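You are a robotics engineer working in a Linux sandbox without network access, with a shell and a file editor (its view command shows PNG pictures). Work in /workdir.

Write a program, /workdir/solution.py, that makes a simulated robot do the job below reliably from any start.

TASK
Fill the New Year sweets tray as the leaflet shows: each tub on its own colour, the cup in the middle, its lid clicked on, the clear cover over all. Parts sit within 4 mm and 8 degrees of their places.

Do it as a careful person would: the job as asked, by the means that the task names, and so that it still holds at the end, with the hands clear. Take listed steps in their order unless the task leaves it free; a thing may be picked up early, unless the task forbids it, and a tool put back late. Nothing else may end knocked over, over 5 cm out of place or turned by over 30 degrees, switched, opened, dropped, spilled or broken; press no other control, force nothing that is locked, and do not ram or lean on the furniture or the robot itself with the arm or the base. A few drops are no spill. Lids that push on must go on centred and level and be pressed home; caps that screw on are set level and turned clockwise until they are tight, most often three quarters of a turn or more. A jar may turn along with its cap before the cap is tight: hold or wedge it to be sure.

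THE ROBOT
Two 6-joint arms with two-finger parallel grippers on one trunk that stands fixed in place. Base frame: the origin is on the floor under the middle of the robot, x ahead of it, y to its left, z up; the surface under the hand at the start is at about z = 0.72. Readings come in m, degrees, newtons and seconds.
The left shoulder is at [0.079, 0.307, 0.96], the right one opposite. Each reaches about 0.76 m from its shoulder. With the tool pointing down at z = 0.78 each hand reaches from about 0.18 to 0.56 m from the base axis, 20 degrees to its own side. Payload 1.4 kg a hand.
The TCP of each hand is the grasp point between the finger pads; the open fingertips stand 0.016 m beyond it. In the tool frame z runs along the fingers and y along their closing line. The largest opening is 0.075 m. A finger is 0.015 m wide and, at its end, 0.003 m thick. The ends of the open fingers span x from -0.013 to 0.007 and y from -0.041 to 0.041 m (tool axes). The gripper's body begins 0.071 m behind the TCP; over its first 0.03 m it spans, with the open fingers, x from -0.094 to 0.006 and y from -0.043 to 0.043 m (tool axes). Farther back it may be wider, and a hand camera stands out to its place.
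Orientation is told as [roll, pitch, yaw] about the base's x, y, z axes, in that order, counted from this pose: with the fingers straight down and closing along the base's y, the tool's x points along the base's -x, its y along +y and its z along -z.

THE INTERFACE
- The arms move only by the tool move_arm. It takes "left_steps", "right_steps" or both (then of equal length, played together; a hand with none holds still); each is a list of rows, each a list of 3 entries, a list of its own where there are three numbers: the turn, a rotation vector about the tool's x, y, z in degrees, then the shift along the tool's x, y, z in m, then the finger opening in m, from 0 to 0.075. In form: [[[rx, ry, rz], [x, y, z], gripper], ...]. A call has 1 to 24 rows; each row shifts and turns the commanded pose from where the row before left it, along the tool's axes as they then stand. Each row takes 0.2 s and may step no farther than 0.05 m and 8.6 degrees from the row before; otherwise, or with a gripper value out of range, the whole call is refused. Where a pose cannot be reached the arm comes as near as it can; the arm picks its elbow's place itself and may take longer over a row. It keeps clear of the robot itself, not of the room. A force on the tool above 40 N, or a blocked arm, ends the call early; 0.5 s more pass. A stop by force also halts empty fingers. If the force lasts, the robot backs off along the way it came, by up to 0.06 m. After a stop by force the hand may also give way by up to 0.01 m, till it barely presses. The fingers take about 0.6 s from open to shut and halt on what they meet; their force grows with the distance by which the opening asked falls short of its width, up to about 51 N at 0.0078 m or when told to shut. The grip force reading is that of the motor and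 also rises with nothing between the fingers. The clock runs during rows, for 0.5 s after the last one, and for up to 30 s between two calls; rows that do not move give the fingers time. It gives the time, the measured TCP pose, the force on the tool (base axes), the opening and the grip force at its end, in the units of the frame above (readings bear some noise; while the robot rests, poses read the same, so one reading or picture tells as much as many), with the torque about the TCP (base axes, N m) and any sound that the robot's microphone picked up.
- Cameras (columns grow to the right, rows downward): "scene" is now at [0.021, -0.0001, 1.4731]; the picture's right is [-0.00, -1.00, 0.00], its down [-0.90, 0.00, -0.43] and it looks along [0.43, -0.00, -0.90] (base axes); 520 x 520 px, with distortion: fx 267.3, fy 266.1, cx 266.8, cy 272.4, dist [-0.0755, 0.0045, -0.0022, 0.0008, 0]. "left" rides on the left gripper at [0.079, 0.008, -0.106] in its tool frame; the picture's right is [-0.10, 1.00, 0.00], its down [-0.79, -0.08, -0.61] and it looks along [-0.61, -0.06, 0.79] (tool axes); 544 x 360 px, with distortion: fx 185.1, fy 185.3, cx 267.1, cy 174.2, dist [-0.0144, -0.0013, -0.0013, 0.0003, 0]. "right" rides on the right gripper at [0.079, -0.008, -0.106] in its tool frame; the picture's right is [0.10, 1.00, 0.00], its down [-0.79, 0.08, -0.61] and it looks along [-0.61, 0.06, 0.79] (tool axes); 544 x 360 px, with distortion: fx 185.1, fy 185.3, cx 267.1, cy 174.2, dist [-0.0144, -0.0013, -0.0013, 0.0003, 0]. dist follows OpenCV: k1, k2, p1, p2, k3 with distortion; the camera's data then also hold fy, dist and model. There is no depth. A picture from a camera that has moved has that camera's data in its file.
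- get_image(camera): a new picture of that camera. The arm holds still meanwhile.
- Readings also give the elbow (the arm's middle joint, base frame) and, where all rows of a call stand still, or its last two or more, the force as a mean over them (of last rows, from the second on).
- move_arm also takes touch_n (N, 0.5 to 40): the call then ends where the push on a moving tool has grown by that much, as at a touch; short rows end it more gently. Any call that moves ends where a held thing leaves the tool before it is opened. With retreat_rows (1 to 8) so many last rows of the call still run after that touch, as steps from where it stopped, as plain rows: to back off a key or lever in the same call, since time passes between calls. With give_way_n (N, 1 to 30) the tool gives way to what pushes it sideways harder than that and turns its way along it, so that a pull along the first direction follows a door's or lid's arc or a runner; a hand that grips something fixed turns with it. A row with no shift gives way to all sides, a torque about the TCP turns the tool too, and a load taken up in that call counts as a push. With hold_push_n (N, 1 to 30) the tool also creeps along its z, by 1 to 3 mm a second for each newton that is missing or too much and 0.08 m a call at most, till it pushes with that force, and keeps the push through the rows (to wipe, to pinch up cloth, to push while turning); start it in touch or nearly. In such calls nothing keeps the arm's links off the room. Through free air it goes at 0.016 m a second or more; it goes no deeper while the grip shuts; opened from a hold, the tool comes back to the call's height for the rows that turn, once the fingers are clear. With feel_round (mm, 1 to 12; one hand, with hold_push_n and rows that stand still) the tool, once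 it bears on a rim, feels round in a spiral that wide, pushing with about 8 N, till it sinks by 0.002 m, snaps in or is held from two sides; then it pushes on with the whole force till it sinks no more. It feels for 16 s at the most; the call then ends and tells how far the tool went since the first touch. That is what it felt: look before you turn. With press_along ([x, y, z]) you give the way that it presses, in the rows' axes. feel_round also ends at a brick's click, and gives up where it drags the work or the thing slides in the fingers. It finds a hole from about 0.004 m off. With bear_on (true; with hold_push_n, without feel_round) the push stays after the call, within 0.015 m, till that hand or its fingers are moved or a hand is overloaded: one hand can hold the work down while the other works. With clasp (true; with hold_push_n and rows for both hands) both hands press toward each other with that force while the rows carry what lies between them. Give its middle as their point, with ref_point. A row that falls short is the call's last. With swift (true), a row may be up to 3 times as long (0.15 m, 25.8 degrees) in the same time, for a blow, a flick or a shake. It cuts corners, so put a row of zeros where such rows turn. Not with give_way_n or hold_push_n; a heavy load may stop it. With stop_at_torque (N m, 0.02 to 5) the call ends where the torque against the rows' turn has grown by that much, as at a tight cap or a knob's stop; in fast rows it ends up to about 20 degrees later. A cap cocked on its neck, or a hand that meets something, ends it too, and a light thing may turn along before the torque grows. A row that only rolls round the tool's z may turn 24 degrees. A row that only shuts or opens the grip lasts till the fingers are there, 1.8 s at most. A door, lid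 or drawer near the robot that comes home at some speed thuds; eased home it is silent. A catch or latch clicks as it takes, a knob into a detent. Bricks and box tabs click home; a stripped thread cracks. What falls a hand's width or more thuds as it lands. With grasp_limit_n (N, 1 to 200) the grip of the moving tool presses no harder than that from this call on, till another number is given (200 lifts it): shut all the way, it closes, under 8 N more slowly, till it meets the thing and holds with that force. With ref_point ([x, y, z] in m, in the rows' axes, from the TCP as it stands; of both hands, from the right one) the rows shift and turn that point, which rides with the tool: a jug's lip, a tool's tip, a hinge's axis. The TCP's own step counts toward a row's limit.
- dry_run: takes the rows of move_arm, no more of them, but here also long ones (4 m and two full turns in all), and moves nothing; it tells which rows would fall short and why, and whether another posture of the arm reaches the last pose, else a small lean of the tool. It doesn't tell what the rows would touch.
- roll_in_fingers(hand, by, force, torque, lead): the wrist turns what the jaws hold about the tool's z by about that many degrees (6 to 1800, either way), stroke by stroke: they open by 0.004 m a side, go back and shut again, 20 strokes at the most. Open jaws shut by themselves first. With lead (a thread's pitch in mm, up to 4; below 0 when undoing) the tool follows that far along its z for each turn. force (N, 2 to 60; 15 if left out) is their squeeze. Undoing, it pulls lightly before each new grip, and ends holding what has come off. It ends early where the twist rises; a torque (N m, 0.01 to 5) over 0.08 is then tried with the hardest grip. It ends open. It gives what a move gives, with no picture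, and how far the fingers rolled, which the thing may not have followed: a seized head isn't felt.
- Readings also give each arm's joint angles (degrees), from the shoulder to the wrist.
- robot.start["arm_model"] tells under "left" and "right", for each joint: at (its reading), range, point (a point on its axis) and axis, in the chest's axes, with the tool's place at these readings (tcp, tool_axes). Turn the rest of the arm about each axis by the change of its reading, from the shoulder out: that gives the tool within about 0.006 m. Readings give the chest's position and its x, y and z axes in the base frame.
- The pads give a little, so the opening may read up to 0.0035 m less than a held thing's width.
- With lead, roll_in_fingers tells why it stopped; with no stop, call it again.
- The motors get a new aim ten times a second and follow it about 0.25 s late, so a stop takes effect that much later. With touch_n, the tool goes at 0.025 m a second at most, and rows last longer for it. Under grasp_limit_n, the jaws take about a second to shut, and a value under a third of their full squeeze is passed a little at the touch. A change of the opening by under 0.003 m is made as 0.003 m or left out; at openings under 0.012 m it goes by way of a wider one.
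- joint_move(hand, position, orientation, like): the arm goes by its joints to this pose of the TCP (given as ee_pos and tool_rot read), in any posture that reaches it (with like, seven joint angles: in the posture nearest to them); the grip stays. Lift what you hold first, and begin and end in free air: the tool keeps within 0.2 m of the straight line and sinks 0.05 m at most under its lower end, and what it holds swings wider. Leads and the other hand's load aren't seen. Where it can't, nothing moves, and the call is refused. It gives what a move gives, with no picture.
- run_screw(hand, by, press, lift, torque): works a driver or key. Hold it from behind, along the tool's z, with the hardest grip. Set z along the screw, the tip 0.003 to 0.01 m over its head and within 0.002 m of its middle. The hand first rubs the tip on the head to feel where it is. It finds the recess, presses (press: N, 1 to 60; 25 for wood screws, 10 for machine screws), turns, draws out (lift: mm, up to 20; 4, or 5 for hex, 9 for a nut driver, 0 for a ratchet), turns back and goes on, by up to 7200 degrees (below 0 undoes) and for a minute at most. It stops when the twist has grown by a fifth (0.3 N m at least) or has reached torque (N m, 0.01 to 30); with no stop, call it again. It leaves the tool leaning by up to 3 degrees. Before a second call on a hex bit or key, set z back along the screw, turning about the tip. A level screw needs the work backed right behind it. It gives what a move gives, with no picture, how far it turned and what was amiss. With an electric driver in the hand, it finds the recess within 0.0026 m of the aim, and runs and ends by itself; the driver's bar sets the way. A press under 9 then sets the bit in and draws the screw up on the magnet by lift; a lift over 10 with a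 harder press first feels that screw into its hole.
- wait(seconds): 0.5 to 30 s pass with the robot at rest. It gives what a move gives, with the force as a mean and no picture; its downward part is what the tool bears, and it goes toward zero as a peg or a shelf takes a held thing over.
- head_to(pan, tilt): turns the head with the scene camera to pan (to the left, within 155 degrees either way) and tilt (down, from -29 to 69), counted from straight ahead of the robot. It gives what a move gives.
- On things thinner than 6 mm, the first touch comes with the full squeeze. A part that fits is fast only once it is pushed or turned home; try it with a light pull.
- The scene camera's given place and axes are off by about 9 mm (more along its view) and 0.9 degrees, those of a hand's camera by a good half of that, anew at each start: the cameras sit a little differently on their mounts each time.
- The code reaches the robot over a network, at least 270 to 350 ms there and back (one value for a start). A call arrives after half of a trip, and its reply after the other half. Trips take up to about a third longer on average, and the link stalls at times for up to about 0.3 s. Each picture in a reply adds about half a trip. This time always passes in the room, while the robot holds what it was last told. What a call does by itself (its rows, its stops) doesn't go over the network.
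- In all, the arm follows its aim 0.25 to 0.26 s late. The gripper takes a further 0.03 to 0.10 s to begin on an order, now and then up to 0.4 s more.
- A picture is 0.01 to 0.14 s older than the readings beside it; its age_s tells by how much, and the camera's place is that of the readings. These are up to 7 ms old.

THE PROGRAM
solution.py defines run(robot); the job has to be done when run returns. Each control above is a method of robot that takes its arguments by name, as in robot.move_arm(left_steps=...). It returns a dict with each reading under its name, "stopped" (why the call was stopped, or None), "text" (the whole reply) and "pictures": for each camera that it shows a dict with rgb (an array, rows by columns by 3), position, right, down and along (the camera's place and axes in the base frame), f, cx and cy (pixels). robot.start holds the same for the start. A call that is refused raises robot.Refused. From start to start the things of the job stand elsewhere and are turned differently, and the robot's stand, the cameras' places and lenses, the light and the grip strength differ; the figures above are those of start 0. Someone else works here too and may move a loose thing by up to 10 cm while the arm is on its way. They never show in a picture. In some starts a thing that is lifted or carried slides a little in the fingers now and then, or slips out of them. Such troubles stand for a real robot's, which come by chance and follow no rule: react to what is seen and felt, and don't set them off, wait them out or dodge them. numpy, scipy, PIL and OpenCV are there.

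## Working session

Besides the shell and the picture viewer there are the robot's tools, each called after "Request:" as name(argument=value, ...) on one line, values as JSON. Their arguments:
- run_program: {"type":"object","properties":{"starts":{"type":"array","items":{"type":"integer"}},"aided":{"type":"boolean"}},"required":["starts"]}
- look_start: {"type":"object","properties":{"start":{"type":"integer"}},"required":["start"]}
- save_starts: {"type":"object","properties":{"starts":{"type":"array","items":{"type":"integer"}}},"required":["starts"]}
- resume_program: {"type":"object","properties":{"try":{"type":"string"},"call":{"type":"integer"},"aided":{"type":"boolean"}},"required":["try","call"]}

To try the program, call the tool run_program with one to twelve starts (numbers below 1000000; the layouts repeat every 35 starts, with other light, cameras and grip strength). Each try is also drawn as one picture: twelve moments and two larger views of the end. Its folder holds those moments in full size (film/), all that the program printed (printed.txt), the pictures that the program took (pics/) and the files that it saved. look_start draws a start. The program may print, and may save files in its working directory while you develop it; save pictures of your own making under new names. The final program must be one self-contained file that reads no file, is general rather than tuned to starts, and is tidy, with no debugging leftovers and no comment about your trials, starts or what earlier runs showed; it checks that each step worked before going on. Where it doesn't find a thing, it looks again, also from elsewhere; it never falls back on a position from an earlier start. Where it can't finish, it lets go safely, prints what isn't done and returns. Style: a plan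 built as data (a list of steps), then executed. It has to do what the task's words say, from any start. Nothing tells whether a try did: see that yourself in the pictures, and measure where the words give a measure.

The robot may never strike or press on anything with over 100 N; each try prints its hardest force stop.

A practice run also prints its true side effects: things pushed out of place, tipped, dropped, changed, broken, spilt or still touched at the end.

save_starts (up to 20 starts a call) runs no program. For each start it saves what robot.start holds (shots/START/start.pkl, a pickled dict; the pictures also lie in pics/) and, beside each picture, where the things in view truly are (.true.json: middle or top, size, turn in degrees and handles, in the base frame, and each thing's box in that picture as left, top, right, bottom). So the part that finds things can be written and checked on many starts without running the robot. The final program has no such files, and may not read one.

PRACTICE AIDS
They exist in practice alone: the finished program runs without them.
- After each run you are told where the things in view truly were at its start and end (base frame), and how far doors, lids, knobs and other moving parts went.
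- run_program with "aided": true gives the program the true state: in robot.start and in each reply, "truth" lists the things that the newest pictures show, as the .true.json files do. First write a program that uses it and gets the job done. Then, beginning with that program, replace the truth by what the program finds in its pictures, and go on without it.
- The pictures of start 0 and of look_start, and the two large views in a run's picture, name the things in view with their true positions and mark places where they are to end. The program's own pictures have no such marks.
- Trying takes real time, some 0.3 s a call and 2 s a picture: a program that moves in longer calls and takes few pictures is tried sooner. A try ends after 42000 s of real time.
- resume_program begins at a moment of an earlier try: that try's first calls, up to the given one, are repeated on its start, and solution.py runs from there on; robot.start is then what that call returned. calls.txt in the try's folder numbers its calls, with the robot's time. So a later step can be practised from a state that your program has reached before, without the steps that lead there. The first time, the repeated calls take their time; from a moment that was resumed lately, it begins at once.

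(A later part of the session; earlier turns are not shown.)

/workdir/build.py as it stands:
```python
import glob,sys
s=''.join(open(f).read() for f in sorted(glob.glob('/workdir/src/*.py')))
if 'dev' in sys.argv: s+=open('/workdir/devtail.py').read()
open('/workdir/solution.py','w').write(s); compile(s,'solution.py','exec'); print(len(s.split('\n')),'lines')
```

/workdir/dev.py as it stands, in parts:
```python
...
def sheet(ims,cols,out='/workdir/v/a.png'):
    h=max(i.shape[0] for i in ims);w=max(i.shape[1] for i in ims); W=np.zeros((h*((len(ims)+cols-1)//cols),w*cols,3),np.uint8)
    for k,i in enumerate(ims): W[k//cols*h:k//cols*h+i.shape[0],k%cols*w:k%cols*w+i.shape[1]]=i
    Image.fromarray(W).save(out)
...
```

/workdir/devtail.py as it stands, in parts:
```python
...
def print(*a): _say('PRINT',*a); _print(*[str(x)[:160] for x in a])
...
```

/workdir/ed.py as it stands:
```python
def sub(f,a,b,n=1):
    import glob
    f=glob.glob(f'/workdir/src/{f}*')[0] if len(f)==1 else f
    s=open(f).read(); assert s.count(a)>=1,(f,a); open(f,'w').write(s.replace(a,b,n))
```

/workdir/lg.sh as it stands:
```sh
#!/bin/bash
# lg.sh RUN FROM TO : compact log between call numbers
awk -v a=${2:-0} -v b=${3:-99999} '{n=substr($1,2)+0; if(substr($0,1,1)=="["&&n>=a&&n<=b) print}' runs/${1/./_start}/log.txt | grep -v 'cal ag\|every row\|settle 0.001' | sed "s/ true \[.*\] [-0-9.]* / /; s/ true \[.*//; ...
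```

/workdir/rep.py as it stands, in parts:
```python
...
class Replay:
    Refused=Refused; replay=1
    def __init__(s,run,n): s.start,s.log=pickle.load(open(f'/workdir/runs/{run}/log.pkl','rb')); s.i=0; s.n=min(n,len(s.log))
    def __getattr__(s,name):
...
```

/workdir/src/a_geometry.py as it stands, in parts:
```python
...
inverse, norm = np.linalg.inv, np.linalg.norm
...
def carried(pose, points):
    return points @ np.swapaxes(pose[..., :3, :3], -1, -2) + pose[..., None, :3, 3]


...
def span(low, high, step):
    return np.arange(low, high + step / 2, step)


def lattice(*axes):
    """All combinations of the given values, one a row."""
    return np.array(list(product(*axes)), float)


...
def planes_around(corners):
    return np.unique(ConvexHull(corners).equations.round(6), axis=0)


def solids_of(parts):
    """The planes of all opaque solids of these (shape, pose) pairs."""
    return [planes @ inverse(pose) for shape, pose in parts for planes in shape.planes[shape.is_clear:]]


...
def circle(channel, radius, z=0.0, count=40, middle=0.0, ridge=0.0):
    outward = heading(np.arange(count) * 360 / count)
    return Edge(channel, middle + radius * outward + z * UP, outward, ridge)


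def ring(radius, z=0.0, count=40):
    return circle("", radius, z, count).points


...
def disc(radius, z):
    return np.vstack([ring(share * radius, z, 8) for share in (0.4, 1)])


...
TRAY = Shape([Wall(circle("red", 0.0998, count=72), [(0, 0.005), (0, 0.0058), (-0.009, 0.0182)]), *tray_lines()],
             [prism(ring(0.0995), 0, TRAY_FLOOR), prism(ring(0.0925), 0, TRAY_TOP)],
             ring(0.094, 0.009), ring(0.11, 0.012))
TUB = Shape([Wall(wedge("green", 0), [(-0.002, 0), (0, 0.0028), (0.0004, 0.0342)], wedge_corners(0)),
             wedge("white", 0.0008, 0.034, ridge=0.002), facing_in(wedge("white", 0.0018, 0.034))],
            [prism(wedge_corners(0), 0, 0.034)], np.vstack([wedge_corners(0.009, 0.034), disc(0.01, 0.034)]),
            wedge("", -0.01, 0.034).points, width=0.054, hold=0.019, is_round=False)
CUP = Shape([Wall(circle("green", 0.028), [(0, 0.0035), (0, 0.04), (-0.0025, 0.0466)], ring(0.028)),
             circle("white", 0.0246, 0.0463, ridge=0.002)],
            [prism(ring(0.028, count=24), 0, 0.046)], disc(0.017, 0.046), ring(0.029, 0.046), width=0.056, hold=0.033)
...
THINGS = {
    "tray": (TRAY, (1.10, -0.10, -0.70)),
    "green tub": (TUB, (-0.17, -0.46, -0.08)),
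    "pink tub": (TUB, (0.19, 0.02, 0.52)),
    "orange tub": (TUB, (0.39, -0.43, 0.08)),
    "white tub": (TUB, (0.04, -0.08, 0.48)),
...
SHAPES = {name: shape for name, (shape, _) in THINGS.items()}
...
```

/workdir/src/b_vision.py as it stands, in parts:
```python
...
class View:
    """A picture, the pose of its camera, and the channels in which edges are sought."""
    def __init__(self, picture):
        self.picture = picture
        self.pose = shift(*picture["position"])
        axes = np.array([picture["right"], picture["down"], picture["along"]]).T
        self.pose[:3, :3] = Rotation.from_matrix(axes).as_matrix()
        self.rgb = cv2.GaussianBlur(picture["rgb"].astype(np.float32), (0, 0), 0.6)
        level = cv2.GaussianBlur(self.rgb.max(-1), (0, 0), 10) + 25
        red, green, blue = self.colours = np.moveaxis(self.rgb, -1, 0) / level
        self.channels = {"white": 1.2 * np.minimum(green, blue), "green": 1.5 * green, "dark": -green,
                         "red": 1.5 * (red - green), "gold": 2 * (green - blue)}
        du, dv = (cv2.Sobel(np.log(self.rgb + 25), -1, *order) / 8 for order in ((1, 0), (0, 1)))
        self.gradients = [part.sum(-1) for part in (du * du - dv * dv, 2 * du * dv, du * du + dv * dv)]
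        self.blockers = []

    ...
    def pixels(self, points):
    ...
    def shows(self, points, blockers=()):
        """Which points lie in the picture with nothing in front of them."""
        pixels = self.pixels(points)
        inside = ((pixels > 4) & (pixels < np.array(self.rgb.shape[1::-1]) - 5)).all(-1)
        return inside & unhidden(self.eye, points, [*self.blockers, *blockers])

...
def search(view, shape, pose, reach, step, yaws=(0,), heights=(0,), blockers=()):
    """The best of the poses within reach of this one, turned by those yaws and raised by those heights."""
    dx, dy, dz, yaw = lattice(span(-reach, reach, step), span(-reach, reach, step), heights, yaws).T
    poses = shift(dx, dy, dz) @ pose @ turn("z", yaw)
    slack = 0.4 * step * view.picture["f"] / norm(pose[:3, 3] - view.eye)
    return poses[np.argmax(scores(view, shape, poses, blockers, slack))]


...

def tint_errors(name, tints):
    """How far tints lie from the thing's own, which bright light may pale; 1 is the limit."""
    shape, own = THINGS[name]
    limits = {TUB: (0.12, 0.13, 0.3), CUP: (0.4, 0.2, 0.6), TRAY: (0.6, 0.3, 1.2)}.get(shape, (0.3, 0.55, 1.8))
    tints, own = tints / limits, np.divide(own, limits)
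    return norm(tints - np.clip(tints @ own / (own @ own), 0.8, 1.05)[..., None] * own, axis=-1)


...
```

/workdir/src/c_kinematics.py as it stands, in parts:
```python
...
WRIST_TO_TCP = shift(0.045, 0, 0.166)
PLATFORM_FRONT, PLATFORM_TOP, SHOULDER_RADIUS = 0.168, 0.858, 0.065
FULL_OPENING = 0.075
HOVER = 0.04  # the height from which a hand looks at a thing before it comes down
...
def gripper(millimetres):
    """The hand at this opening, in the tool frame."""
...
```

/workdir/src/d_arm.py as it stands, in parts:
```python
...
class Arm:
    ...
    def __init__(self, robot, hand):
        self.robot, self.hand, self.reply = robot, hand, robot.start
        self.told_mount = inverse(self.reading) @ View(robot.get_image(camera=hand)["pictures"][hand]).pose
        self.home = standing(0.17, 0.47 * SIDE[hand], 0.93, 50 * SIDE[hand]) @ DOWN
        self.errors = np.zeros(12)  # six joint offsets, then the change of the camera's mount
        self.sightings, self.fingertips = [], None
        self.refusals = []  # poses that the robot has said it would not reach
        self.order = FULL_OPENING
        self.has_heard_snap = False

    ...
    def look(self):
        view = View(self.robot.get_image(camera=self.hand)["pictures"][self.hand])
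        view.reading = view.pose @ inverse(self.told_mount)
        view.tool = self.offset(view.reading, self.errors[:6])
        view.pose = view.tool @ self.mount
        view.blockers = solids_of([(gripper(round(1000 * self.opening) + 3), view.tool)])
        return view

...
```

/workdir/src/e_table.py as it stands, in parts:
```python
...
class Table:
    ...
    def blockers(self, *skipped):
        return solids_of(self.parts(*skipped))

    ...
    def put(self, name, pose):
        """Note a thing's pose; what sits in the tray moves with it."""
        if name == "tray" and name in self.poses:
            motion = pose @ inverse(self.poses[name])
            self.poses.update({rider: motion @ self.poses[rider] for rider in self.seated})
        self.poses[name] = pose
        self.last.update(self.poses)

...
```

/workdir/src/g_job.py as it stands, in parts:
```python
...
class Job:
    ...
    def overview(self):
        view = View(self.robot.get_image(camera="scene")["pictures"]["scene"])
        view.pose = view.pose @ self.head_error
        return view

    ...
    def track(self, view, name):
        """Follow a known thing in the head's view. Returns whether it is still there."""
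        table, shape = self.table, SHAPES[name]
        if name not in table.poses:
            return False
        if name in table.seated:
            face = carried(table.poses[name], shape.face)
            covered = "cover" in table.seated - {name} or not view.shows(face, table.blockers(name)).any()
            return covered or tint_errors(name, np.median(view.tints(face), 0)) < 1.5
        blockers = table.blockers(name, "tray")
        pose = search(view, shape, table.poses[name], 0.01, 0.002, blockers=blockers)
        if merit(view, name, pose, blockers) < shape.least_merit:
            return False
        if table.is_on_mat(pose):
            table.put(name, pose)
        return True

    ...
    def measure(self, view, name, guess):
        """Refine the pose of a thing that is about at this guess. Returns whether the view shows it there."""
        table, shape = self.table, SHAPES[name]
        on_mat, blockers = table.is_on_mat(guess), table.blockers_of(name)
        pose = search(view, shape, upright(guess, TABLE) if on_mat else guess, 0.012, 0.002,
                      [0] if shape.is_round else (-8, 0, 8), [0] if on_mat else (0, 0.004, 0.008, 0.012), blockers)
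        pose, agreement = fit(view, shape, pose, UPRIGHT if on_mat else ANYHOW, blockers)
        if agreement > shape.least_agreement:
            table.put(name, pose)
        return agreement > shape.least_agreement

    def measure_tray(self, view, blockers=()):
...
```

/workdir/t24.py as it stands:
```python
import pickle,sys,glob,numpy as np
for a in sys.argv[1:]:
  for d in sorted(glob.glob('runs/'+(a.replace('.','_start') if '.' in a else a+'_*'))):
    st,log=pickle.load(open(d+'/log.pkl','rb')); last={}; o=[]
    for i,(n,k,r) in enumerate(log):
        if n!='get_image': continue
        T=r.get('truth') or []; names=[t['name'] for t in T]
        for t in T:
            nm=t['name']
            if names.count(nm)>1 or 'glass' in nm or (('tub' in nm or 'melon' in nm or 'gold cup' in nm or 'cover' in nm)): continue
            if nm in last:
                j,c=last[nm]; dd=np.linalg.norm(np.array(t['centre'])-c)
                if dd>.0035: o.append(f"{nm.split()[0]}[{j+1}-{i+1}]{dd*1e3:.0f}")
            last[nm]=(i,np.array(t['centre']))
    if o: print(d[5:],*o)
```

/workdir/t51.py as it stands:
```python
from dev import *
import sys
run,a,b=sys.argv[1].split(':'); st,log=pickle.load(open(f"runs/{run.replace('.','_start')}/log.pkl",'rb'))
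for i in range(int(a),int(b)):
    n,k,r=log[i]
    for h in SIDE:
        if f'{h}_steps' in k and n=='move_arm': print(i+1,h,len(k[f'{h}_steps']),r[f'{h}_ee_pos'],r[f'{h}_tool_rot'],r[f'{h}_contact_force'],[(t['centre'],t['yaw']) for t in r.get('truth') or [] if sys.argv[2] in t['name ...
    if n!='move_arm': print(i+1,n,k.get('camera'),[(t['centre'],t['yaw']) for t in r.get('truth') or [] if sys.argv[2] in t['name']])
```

```bash
cd /workdir && python t51.py 023.46:76:135 'lacquer' | cut -c1-150 | awk 'NR%1==0' | grep -v dry_run | head -60; W=170 ./lg.sh 023.46 66 135
```

```text
77 right 1 [0.5566, -0.1283, 0.7828] [-9.3, -16.3, 85.8] [-3.0, -0.9, 1.7] [([0.46, 0.03, 0.729], -90.0)]
78 right 1 [0.5564, -0.1288, 0.7784] [-9.2, -16.3, 85.7] [1.8, 0.3, 0.8] [([0.46, 0.03, 0.729], -90.0)]
79 right 1 [0.5568, -0.1305, 0.7747] [-9.1, -16.2, 85.6] [1.6, 0.6, 0.9] [([0.46, 0.03, 0.729], -90.0)]
80 right 1 [0.555, -0.128, 0.7693] [-8.8, -16.1, 85.5] [-7.8, -2.3, 1.0] [([0.46, 0.03, 0.729], -90.0)]
81 right 1 [0.5556, -0.1286, 0.7648] [-8.6, -16.0, 85.4] [-2.1, -1.4, 0.3] [([0.46, 0.03, 0.729], -90.0)]
82 right 1 [0.5577, -0.1285, 0.7615] [-9.3, -16.4, 85.5] [0.7, 0.1, -0.5] [([0.46, 0.03, 0.729], -90.0)]
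83 right 1 [0.5572, -0.1275, 0.7604] [-9.4, -16.5, 85.7] [4.5, 1.4, -0.7] [([0.46, 0.03, 0.729], -90.0)]
84 right 2 [0.5561, -0.1284, 0.7585] [-9.1, -16.3, 85.5] [-0.8, -0.6, -0.2] [([0.46, 0.03, 0.729], -90.0)]
85 right 1 [0.5513, -0.1313, 0.7733] [-7.8, -15.8, 85.0] [5.5, 1.6, -2.3] [([0.46, 0.03, 0.729], -90.0)]
86 right 1 [0.5565, -0.1276, 0.7857] [-9.1, -16.5, 85.6] [-0.3, 0.3, -2.0] [([0.46, 0.03, 0.729], -90.0)]
88 right 14 [0.4575, -0.0965, 0.7949] [-13.4, -15.8, 101.1] [1.0, -0.3, -0.1] [([0.46, 0.03, 0.729], -90.0)]
89 wait None [([0.46, 0.03, 0.729], -90.0)]
90 right 2 [0.4576, -0.0964, 0.8308] [-13.0, -15.7, 101.0] [-1.9, -1.6, -2.8] [([0.46, 0.03, 0.729], -90.0)]
91 right 2 [0.4579, -0.0967, 0.8317] [-13.0, -15.7, 101.0] [1.1, 0.0, -0.3] [([0.46, 0.03, 0.729], -90.0)]
93 right 24 [0.2196, -0.4324, 0.9186] [-1.3, -3.8, -33.5] [0.3, 0.1, -0.9] [([0.46, 0.03, 0.729], -90.0)]
94 right 3 [0.176, -0.4768, 0.9309] [0.2, -2.4, -50.3] [-0.2, 2.4, 0.0] [([0.46, 0.03, 0.729], -90.0)]
95 right 1 [0.1782, -0.4769, 0.9303] [-0.2, -2.2, -50.8] [-1.1, 1.1, -1.2] [([0.46, 0.03, 0.729], -90.0)]
96 get_image scene [([0.46, 0.03, 0.729], -90.0)]
98 right 24 [0.4758, -0.1999, 0.8574] [-7.5, -9.1, 85.4] [-3.0, -2.0, -0.4] [([0.46, 0.03, 0.729], -90.0)]
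99 right 6 [0.5521, -0.1328, 0.8036] [-9.4, -9.7, 119.6] [-7.6, -3.2, -0.5] [([0.46, 0.03, 0.729], -90.0)]
100 get_image right [([0.46, 0.03, 0.729], -90.0)]
104 right 1 [0.5523, -0.132, 0.7957] [-9.7, -9.9, 119.5] [2.4, 0.8, -0.1] [([0.46, 0.03, 0.729], -90.0)]
105 right 1 [0.5518, -0.1309, 0.7914] [-9.5, -9.9, 119.5] [1.2, -0.3, 0.7] [([0.46, 0.03, 0.729], -90.0)]
106 right 1 [0.5508, -0.131, 0.7838] [-9.5, -10.0, 119.1] [-1.1, -0.8, 0.2] [([0.46, 0.03, 0.729], -90.0)]
107 right 1 [0.5505, -0.1322, 0.7785] [-9.2, -10.0, 118.9] [-7.3, -3.4, -0.8] [([0.46, 0.03, 0.729], -90.0)]
108 right 1 [0.5498, -0.1316, 0.7741] [-9.0, -10.0, 119.0] [-1.2, -0.3, 0.4] [([0.46, 0.03, 0.729], -90.0)]
109 right 1 [0.5499, -0.1308, 0.7703] [-9.0, -10.0, 119.0] [-0.6, -0.4, 1.1] [([0.46, 0.03, 0.729], -90.0)]
110 right 1 [0.5519, -0.1304, 0.7677] [-9.6, -10.2, 119.1] [-0.1, 1.1, 0.6] [([0.46, 0.03, 0.729], -90.0)]
111 right 1 [0.5506, -0.1301, 0.763] [-9.5, -10.2, 119.1] [6.5, 2.2, -1.4] [([0.46, 0.03, 0.729], -90.0)]
112 right 1 [0.5505, -0.1304, 0.7596] [-9.4, -10.0, 119.0] [5.8, 1.7, -0.6] [([0.46, 0.03, 0.729], -90.0)]
113 right 2 [0.5484, -0.1315, 0.7558] [-9.1, -10.2, 118.7] [-1.0, -0.1, -0.4] [([0.46, 0.03, 0.729], -90.0)]
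114 right 1 [0.5444, -0.1326, 0.7716] [-7.9, -10.3, 118.5] [-6.1, -2.0, -1.6] [([0.46, 0.03, 0.729], -90.0)]
115 right 1 [0.5499, -0.1305, 0.7839] [-9.4, -10.3, 118.8] [0.1, 0.4, -1.4] [([0.46, 0.03, 0.729], -90.0)]
117 right 14 [0.508, 0.0608, 0.8014] [-17.6, -10.6, 121.6] [-5.9, -5.4, 0.2] [([0.46, 0.03, 0.729], -90.0)]
118 right 1 [0.5075, 0.0593, 0.7977] [-16.9, -10.4, 121.5] [-6.6, -5.7, -0.7] [([0.46, 0.03, 0.729], -90.0)]
119 get_image right [([0.46, 0.03, 0.729], -90.0)]
120 right 1 [0.5068, 0.0615, 0.7981] [-17.2, -9.9, 121.7] [-0.7, -0.6, -1.0] [([0.46, 0.03, 0.729], -90.0)]
121 right 1 [0.506, 0.0608, 0.7903] [-17.4, -9.8, 121.7] [3.3, 2.8, -0.9] [([0.46, 0.03, 0.729], -90.0)]
122 right 1 [0.5058, 0.0616, 0.7893] [-17.5, -9.9, 121.8] [-0.8, -0.8, -0.6] [([0.46, 0.03, 0.729], -90.0)]
123 right 1 [0.5067, 0.0621, 0.7873] [-17.7, -9.9, 121.8] [-1.6, -1.5, 0.3] [([0.46, 0.03, 0.729], -90.0)]
124 right 1 [0.5087, 0.0629, 0.7849] [-18.1, -10.0, 121.8] [4.1, 3.0, 0.0] [([0.46, 0.03, 0.729], -90.0)]
125 right 1 [0.5078, 0.0621, 0.782] [-17.8, -10.0, 121.8] [0.0, 1.0, -0.6] [([0.46, 0.03, 0.729], -90.0)]
126 right 1 [0.5072, 0.0609, 0.7764] [-17.4, -9.9, 121.6] [-7.6, -5.6, 0.7] [([0.46, 0.03, 0.729], -90.0)]
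127 right 1 [0.5065, 0.0615, 0.772] [-17.1, -9.9, 121.7] [-1.3, -1.2, 0.0] [([0.46, 0.03, 0.729], -90.0)]
128 right 1 [0.5089, 0.0613, 0.7689] [-17.6, -10.0, 121.6] [-1.2, -0.4, 1.8] [([0.46, 0.03, 0.729], -90.0)]
129 right 2 [0.5095, 0.0638, 0.7699] [-18.2, -9.9, 121.9] [1.6, 1.4, 1.0] [([0.46, 0.03, 0.729], -90.0)]
130 right 2 [0.5071, 0.0621, 0.8045] [-17.8, -9.9, 121.8] [3.7, 2.5, -1.3] [([0.46, 0.03, 0.729], -90.0)]
131 right 2 [0.5076, 0.0621, 0.8044] [-17.9, -9.9, 121.8] [1.9, 0.9, -1.0] [([0.46, 0.03, 0.729], -90.0)]
132 get_image right [([0.46, 0.03, 0.729], -90.0)]
133 right 2 [0.5071, 0.0619, 0.8456] [-17.9, -9.8, 121.8] [-7.5, -8.1, -0.5] [([0.46, 0.03, 0.729], -90.0)]
135 right 24 [0.2901, -0.35, 0.914] [-2.8, -4.5, -15.8] [2.7, -0.5, 0.3] [([0.46, 0.03, 0.729], -90.0)]
[66]  discover green tub err [-6.8,-5.1,-0.1] yaw -0.6 tilt 0.0/0
[66]  discover pink tub err [-5.2,-2.3,-0.3] yaw -1.7 tilt 0.1/0
[66]  discover orange tub err [-8.2,-3.6,-0.1] yaw -0.3 tilt 0.1/0
[66]  discover white tub err [-8.0,-5.5,-0.1] yaw 1.1 tilt 0.1/0
[66]  discover brown tub err [-9.7,-4.0,-0.0] yaw -0.1 tilt 0.0/0
[66]  discover yellow tub err [-9.4,-5.8,-0.1] yaw -1.1 tilt 0.1/0
[66]  discover cup err [-4.4,-1.0,0.3] yaw 0.0 tilt 0.1/0
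[66]  discover lid err [-3.3,-5.5,0.5] yaw 0.0 tilt 0.1/0
[66]  discover cover err [-0.7,-0.9,-0.3] yaw 0.0 tilt 0.1/0
[66] == survey t None cpu 28 seated 0 missing []
[66] plan green tub seat right lean 15 cant -7 tilt 8 cost 23.2 
[71]  measure green tub True 0.99 err [-7.3,-3.6,-0.3] yaw -0.5 tilt 0.2/0 
[74] plan green tub seat right lean 15 cant -7 tilt 8 cost 21.0 
[83]    sink [1.0,1.4,0.2,0.3,-0.3,0.1] [4.5,1.4,-0.7]
[84]    shut 0.0538 9.3
[88]    !! {'stopped': 'stopped in row 6 (right hand): the held thing left the tool; the commanded pose is now the measured one'}
[88] PRINT place green tub: stopped in row 6 (right hand): the held thing left the tool; the commanded pose is now the measured one
[96]  discover green tub err [-8.0,-5.7,-0.0] yaw 0.6 tilt 0.0/0
[96] == survey t None cpu 35 seated 0 missing []
[96] plan green tub seat right lean 10 cant -7 tilt 8 cost 20.0 
[100]  measure green tub True 1.0 err [-8.4,-3.9,-0.5] yaw -0.3 tilt 0.3/0 
[103] plan green tub seat right lean 10 cant -7 tilt 8 cost 17.5 
[112]    sink [-0.1,0.6,0.1,0.0,-0.1,0.0] [5.8,1.7,-0.6]
[113]    shut 0.0538 9.7
[119]  grip 0.91 err [-6.8,-2.0,-0.1] yaw -0.7 tilt 7.3/8 slid [-1.2,1.2,-1.0,0.7,0.6,0.0]
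[119]  tray 0.91 err [-6.3,-3.0,1.8] yaw -0.6 tilt 0.1/0
[128]    sink [1.8,-0.5,-0.9,0.1,0.0,-0.1] [-1.2,-0.4,1.8]
[132]  tray 0.92 err [-5.7,-3.0,2.1] yaw -0.7 tilt 0.1/0
[132]  measure green tub True 0.98 err [-5.1,-3.3,1.5] yaw -0.5 tilt 0.3/0 off [-0.2,-0.7,0.2,0.1,-0.2,0.2]
```

```bash
cd /workdir && python - <<'E'
import pickle,numpy as np,glob
for d in sorted(glob.glob('runs/01[78]_*')+glob.glob('runs/023_*')):
    st,log=pickle.load(open(d+'/log.pkl','rb')); last=None
    for i,(n,k,r) in enumerate(log):
        for t in r.get('truth') or []:
            if t['name']=='lacquer sweets tray':
                c=np.array(t['centre'])
                if last is not None and np.linalg.norm(c-last)>0.0025: print(d[5:],i+1,n,last,c,t['yaw'])
                last=c
E
```

```text
023_start46 724 move_arm [0.46  0.03  0.729] [0.471 0.026 0.729] -88.0
023_start46 725 move_arm [0.471 0.026 0.729] [0.474 0.024 0.729] -87.0
023_start46 726 move_arm [0.474 0.024 0.729] [0.483 0.023 0.729] -86.0
```

```bash
cd /workdir && python - <<'E'
from ed import sub
sub('b','''def tint_errors(name, tints):
    """How far tints lie from the thing's own, which bright light may pale; 1 is the limit."""
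    shape, own = THINGS[name]
    limits = {TUB: (0.12, 0.13, 0.3), CUP: (0.4, 0.2, 0.6), TRAY: (0.6, 0.3, 1.2)}.get(shape, (0.3, 0.55, 1.8))
    tints, own = tints / limits, np.divide(own, limits)
    return norm(tints - np.clip(tints @ own / (own @ own), 0.8, 1.05)[..., None] * own, axis=-1)
''','''def tint_errors(name, tints, shade=1.0):
    """How far tints lie from the thing's own, which bright light may pale; 1 is the usual limit.

    In the shade of a hand, the brightness may be off by so many times more.
    """
    shape, own = THINGS[name]
    limits = {TUB: (0.12, 0.13, 0.3), CUP: (0.4, 0.2, 0.6), TRAY: (0.6, 0.3, 1.2)}.get(shape, (0.3, 0.55, 1.8))
    tints, own = (np.divide(values, limits) / [1, 1, shade] for values in (tints, own))
    return norm(tints - np.clip(tints @ own / (own @ own), 0.8, 1.05)[..., None] * own, axis=-1)


def has_own_colour(view, name, pose, blockers, shade=1.0):
    """Whether what is in sight of the thing's face, if anything, has its tint."""
    face = carried(pose, SHAPES[name].face)
    face = face[view.shows(face, blockers)]
    return not len(face) or tint_errors(name, np.median(view.tints(face), 0), shade) < 1.5
''')
sub('g','''            face = carried(table.poses[name], shape.face)
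            covered = "cover" in table.seated - {name} or not view.shows(face, table.blockers(name)).any()
            return covered or tint_errors(name, np.median(view.tints(face), 0)) < 1.5
''','''            is_covered = "cover" in table.seated - {name}
            return is_covered or has_own_colour(view, name, table.poses[name], table.blockers(name))
''')
sub('g','''        if agreement > shape.least_agreement:
            table.put(name, pose)
        return agreement > shape.least_agreement
''','''        is_there = agreement > shape.least_agreement and has_own_colour(view, name, pose, blockers, shade=4)
        if is_there:
            table.put(name, pose)
        return is_there
''')
sub('c','''PLATFORM_FRONT, PLATFORM_TOP, SHOULDER_RADIUS = 0.168, 0.858, 0.065
''','''PLATFORM = planes_around(lattice([-0.2, 0.152], [-0.38, 0.38], [0.78, 0.845]))
PLATFORM_FRONT, PLATFORM_TOP, SHOULDER_RADIUS = 0.168, 0.858, 0.065  # as near as the robot lets its arms come
''')
sub('d','''view.blockers = solids_of([(gripper(round(1000 * self.opening) + 3), view.tool)])''','''view.blockers = [PLATFORM, *solids_of([(gripper(round(1000 * self.opening) + 3), view.tool)])]''')
sub('g','''        view.pose = view.pose @ self.head_error
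''','''        view.pose, view.blockers = view.pose @ self.head_error, [PLATFORM]
''')
E
cat > t62.py <<'E'
from dev import *
ims=[]
for run,n in (('023_start46',405),('023_start46',426),('023_start46',410),('023_start47',None)):
    st,log=pickle.load(open(f'runs/{run}/log.pkl','rb'))
    if n is None: n=min((r['pictures'][k['camera']]['position'][0]-r['pictures'][k['camera']]['position'][2]*0.0,i+1) for i,(m,k,r) in enumerate(log) if m=='get_image' and k['camera']!='scene' and i>70)[1]
    r=log[n-1][2]; k=log[n-1][1]['camera']; v=View(r['pictures'][k]); im=v.picture['rgb'].copy()
    im=cv2.resize((255*(im/255)**0.6).astype(np.uint8),None,fx=1.2,fy=1.2)
    for z,c in ((0.845,(255,0,0)),(0.78,(255,255,0))):
        for u in v.pixels(lattice([0.152],span(-0.38,0.38,0.01),[z])):
            if np.abs(u).max()<2000: cv2.circle(im,tuple(int(a) for a in u*1.2),1,c,-1)
    ims.append(im[-432:])
sheet(ims,2)
E
python t62.py
```

```text
(no output)
```

View /workdir/v/a.png

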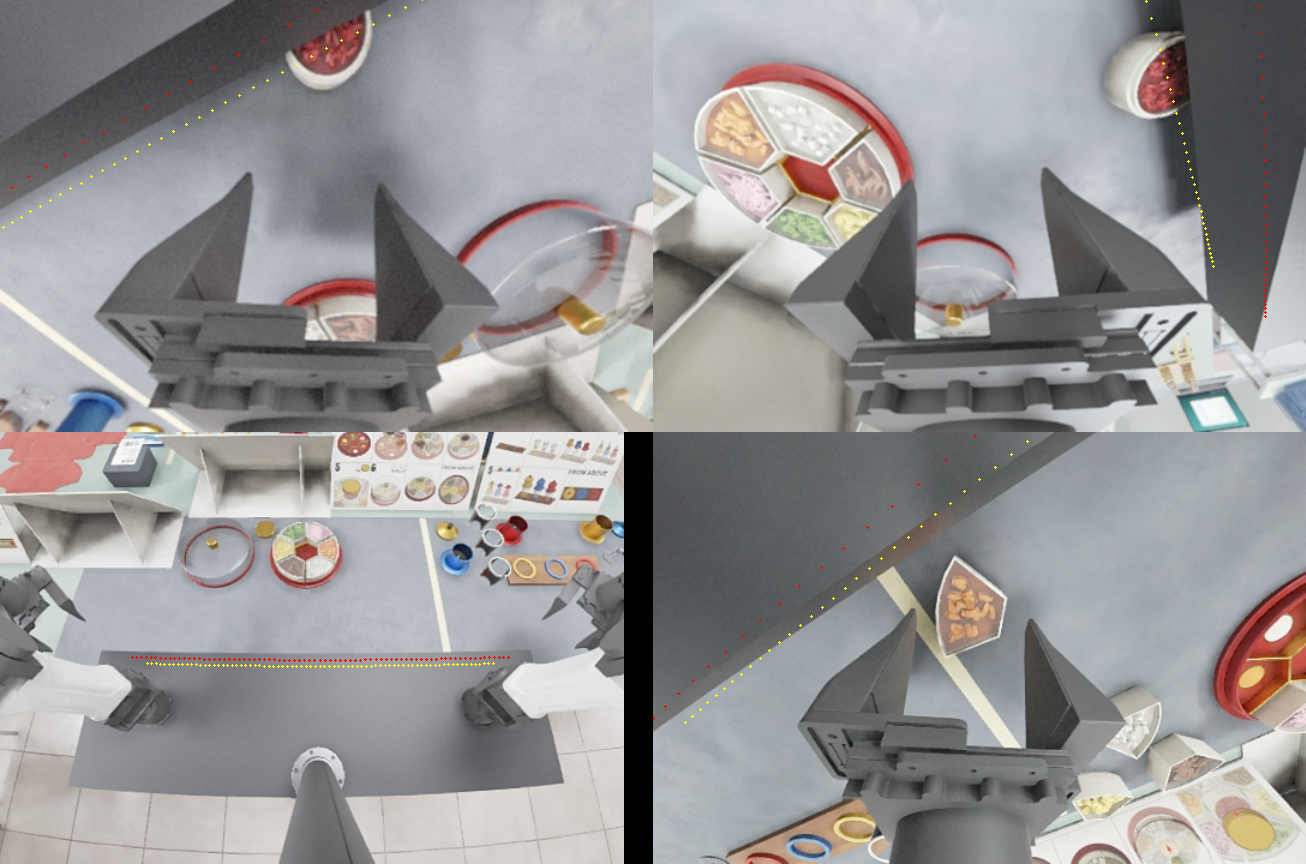

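```bash
cd /workdir && python - <<'E'
from ed import sub
sub('c','[-0.38, 0.38]','[-0.44, 0.44]')
E
python - <<'E'
from dev import *
A=[x for f in sorted(glob.glob('v/tint_*.pkl')) for x in pickle.load(open(f,'rb'))]
for n in sorted({a[2] for a in A}):
    e=np.array([tint_errors(n,a[6],4) for a in A if a[2]==n and a[3]<0.06]); print(n,len(e),np.percentile(e,[0,50,90,98,100]).round(2))
print([round(float(tint_errors('cup',a[6],4)),2) for a in A if a[3]>0.06])
E
python build.py dev; sed -n 852,864p runs/023_start46/calls.txt | head -2; W=170 ./lg.sh 023.46 850 864
```

```text
brown tub 39 [0.03 0.15 0.52 0.7  0.84]
cover 24 [0.01 0.11 0.22 0.26 0.29]
cup 27 [0.01 0.09 0.23 0.29 0.32]
green tub 32 [0.03 0.14 0.33 0.7  1.04]
lid 24 [0.01 0.17 0.46 0.49 0.51]
orange tub 37 [0.16 0.54 0.86 0.97 1.01]
pink tub 40 [0.02 0.23 0.48 0.7  0.7 ]
white tub 30 [0.03 0.17 0.36 0.4  0.4 ]
yellow tub 53 [0.03 0.17 0.55 0.77 0.82]
[0.2, 2.15, 2.17, 2.15, 2.14, 2.1, 2.17, 2.14, 2.14, 2.16, 2.11, 2.13, 0.7]
1675 lines
852 1752.3 s dry_run
853 1757.8 s move_arm
[856]  look_for cup [480.0,-100.0]
[856]  measure cup False 0.0 err [167.2,-232.3,0.0] yaw 0.0 tilt 0.0/0 
[856]  discover cup err [305.6,-129.8,29.2] yaw 0.0 tilt 9.7/0
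[856]  measure cup True 0.57 err [305.6,-129.8,29.1] yaw 0.0 tilt 9.8/0 off [-13.8,-11.7,22.6,4.8,-8.5,9.5]
[856] plan cup seat right lean 25 cant 10 tilt 0 cost 3.3 
[859]  tray 0.88 err [-6.5,-3.7,0.4] yaw -1.2 tilt 0.3/0
[859]  measure cup False 0.42 err [305.6,-129.8,29.1] yaw 0.0 tilt 9.8/0 off [-13.5,-12.1,22.7,5.0,-8.8,10.7]
[859]  discover cup None
[859] PRINT place cup: the cup is not where it was seen
[864]  discover cup None
[864] == survey t None cpu 483 seated 6 missing ['cup']
[864] PRINT not done: place cup
[864] PRINT not done: place lid
[864] PRINT not done: click lid
[864] PRINT not done: place cover
```

```bash
cd /workdir && cat runs/01[78]_*/log.txt runs/023_*/log.txt | grep ' measure ' | python -c "
import sys,re,collections,numpy as np
D=collections.defaultdict(list)
for l in sys.stdin:
    m=re.search(r'measure (.*?) (True|False) ([\d.]+) err \[(.*?)\]',l)
    if not m: continue
    e=np.linalg.norm(eval(m[4])); 
    if e<45: D[(m[1][-3:],m[2],'off' in l)].append(float(m[3]))
for k in sorted(D): print(k,len(D[k]),np.sort(D[k])[:10],np.median(D[k]))
"
```

```text
('cup', 'True', False) 45 [0.76 0.86 0.88 0.9  0.92 0.92 0.92 0.94 0.94 0.94] 0.97
('cup', 'True', True) 29 [0.82 0.84 0.85 0.86 0.86 0.86 0.9  0.93 0.93 0.94] 0.96
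('lid', 'False', False) 1 [0.54] 0.54
('lid', 'True', False) 39 [0.64 0.65 0.65 0.7  0.74 0.75 0.77 0.79 0.79 0.8 ] 0.88
('lid', 'True', True) 29 [0.67 0.77 0.79 0.79 0.81 0.82 0.84 0.84 0.85 0.85] 0.89
('tub', 'False', False) 2 [0.44 0.54] 0.49
('tub', 'True', False) 429 [0.58 0.61 0.61 0.61 0.62 0.62 0.63 0.63 0.64 0.65] 0.98
('tub', 'True', True) 184 [0.67 0.72 0.74 0.78 0.82 0.83 0.86 0.87 0.88 0.89] 0.96
('ver', 'True', False) 35 [0.62 0.63 0.64 0.66 0.66 0.66 0.66 0.66 0.67 0.67] 0.72
('ver', 'True', True) 29 [0.57 0.61 0.62 0.62 0.64 0.64 0.64 0.64 0.65 0.66] 0.67
```

```bash
cd /workdir && python - <<'E'
from ed import sub
sub('a','''disc(0.017, 0.046), ring(0.029, 0.046), width=0.056, hold=0.033)''','''disc(0.017, 0.046), ring(0.029, 0.046),
            width=0.056, hold=0.033, least_agreement=0.63)''')
E
python build.py dev; python t24.py 023 | cut -c1-200
```

```text
1676 lines
023_start46 lacquer[707-727]24
023_start64 bamboo[326-443]42
```

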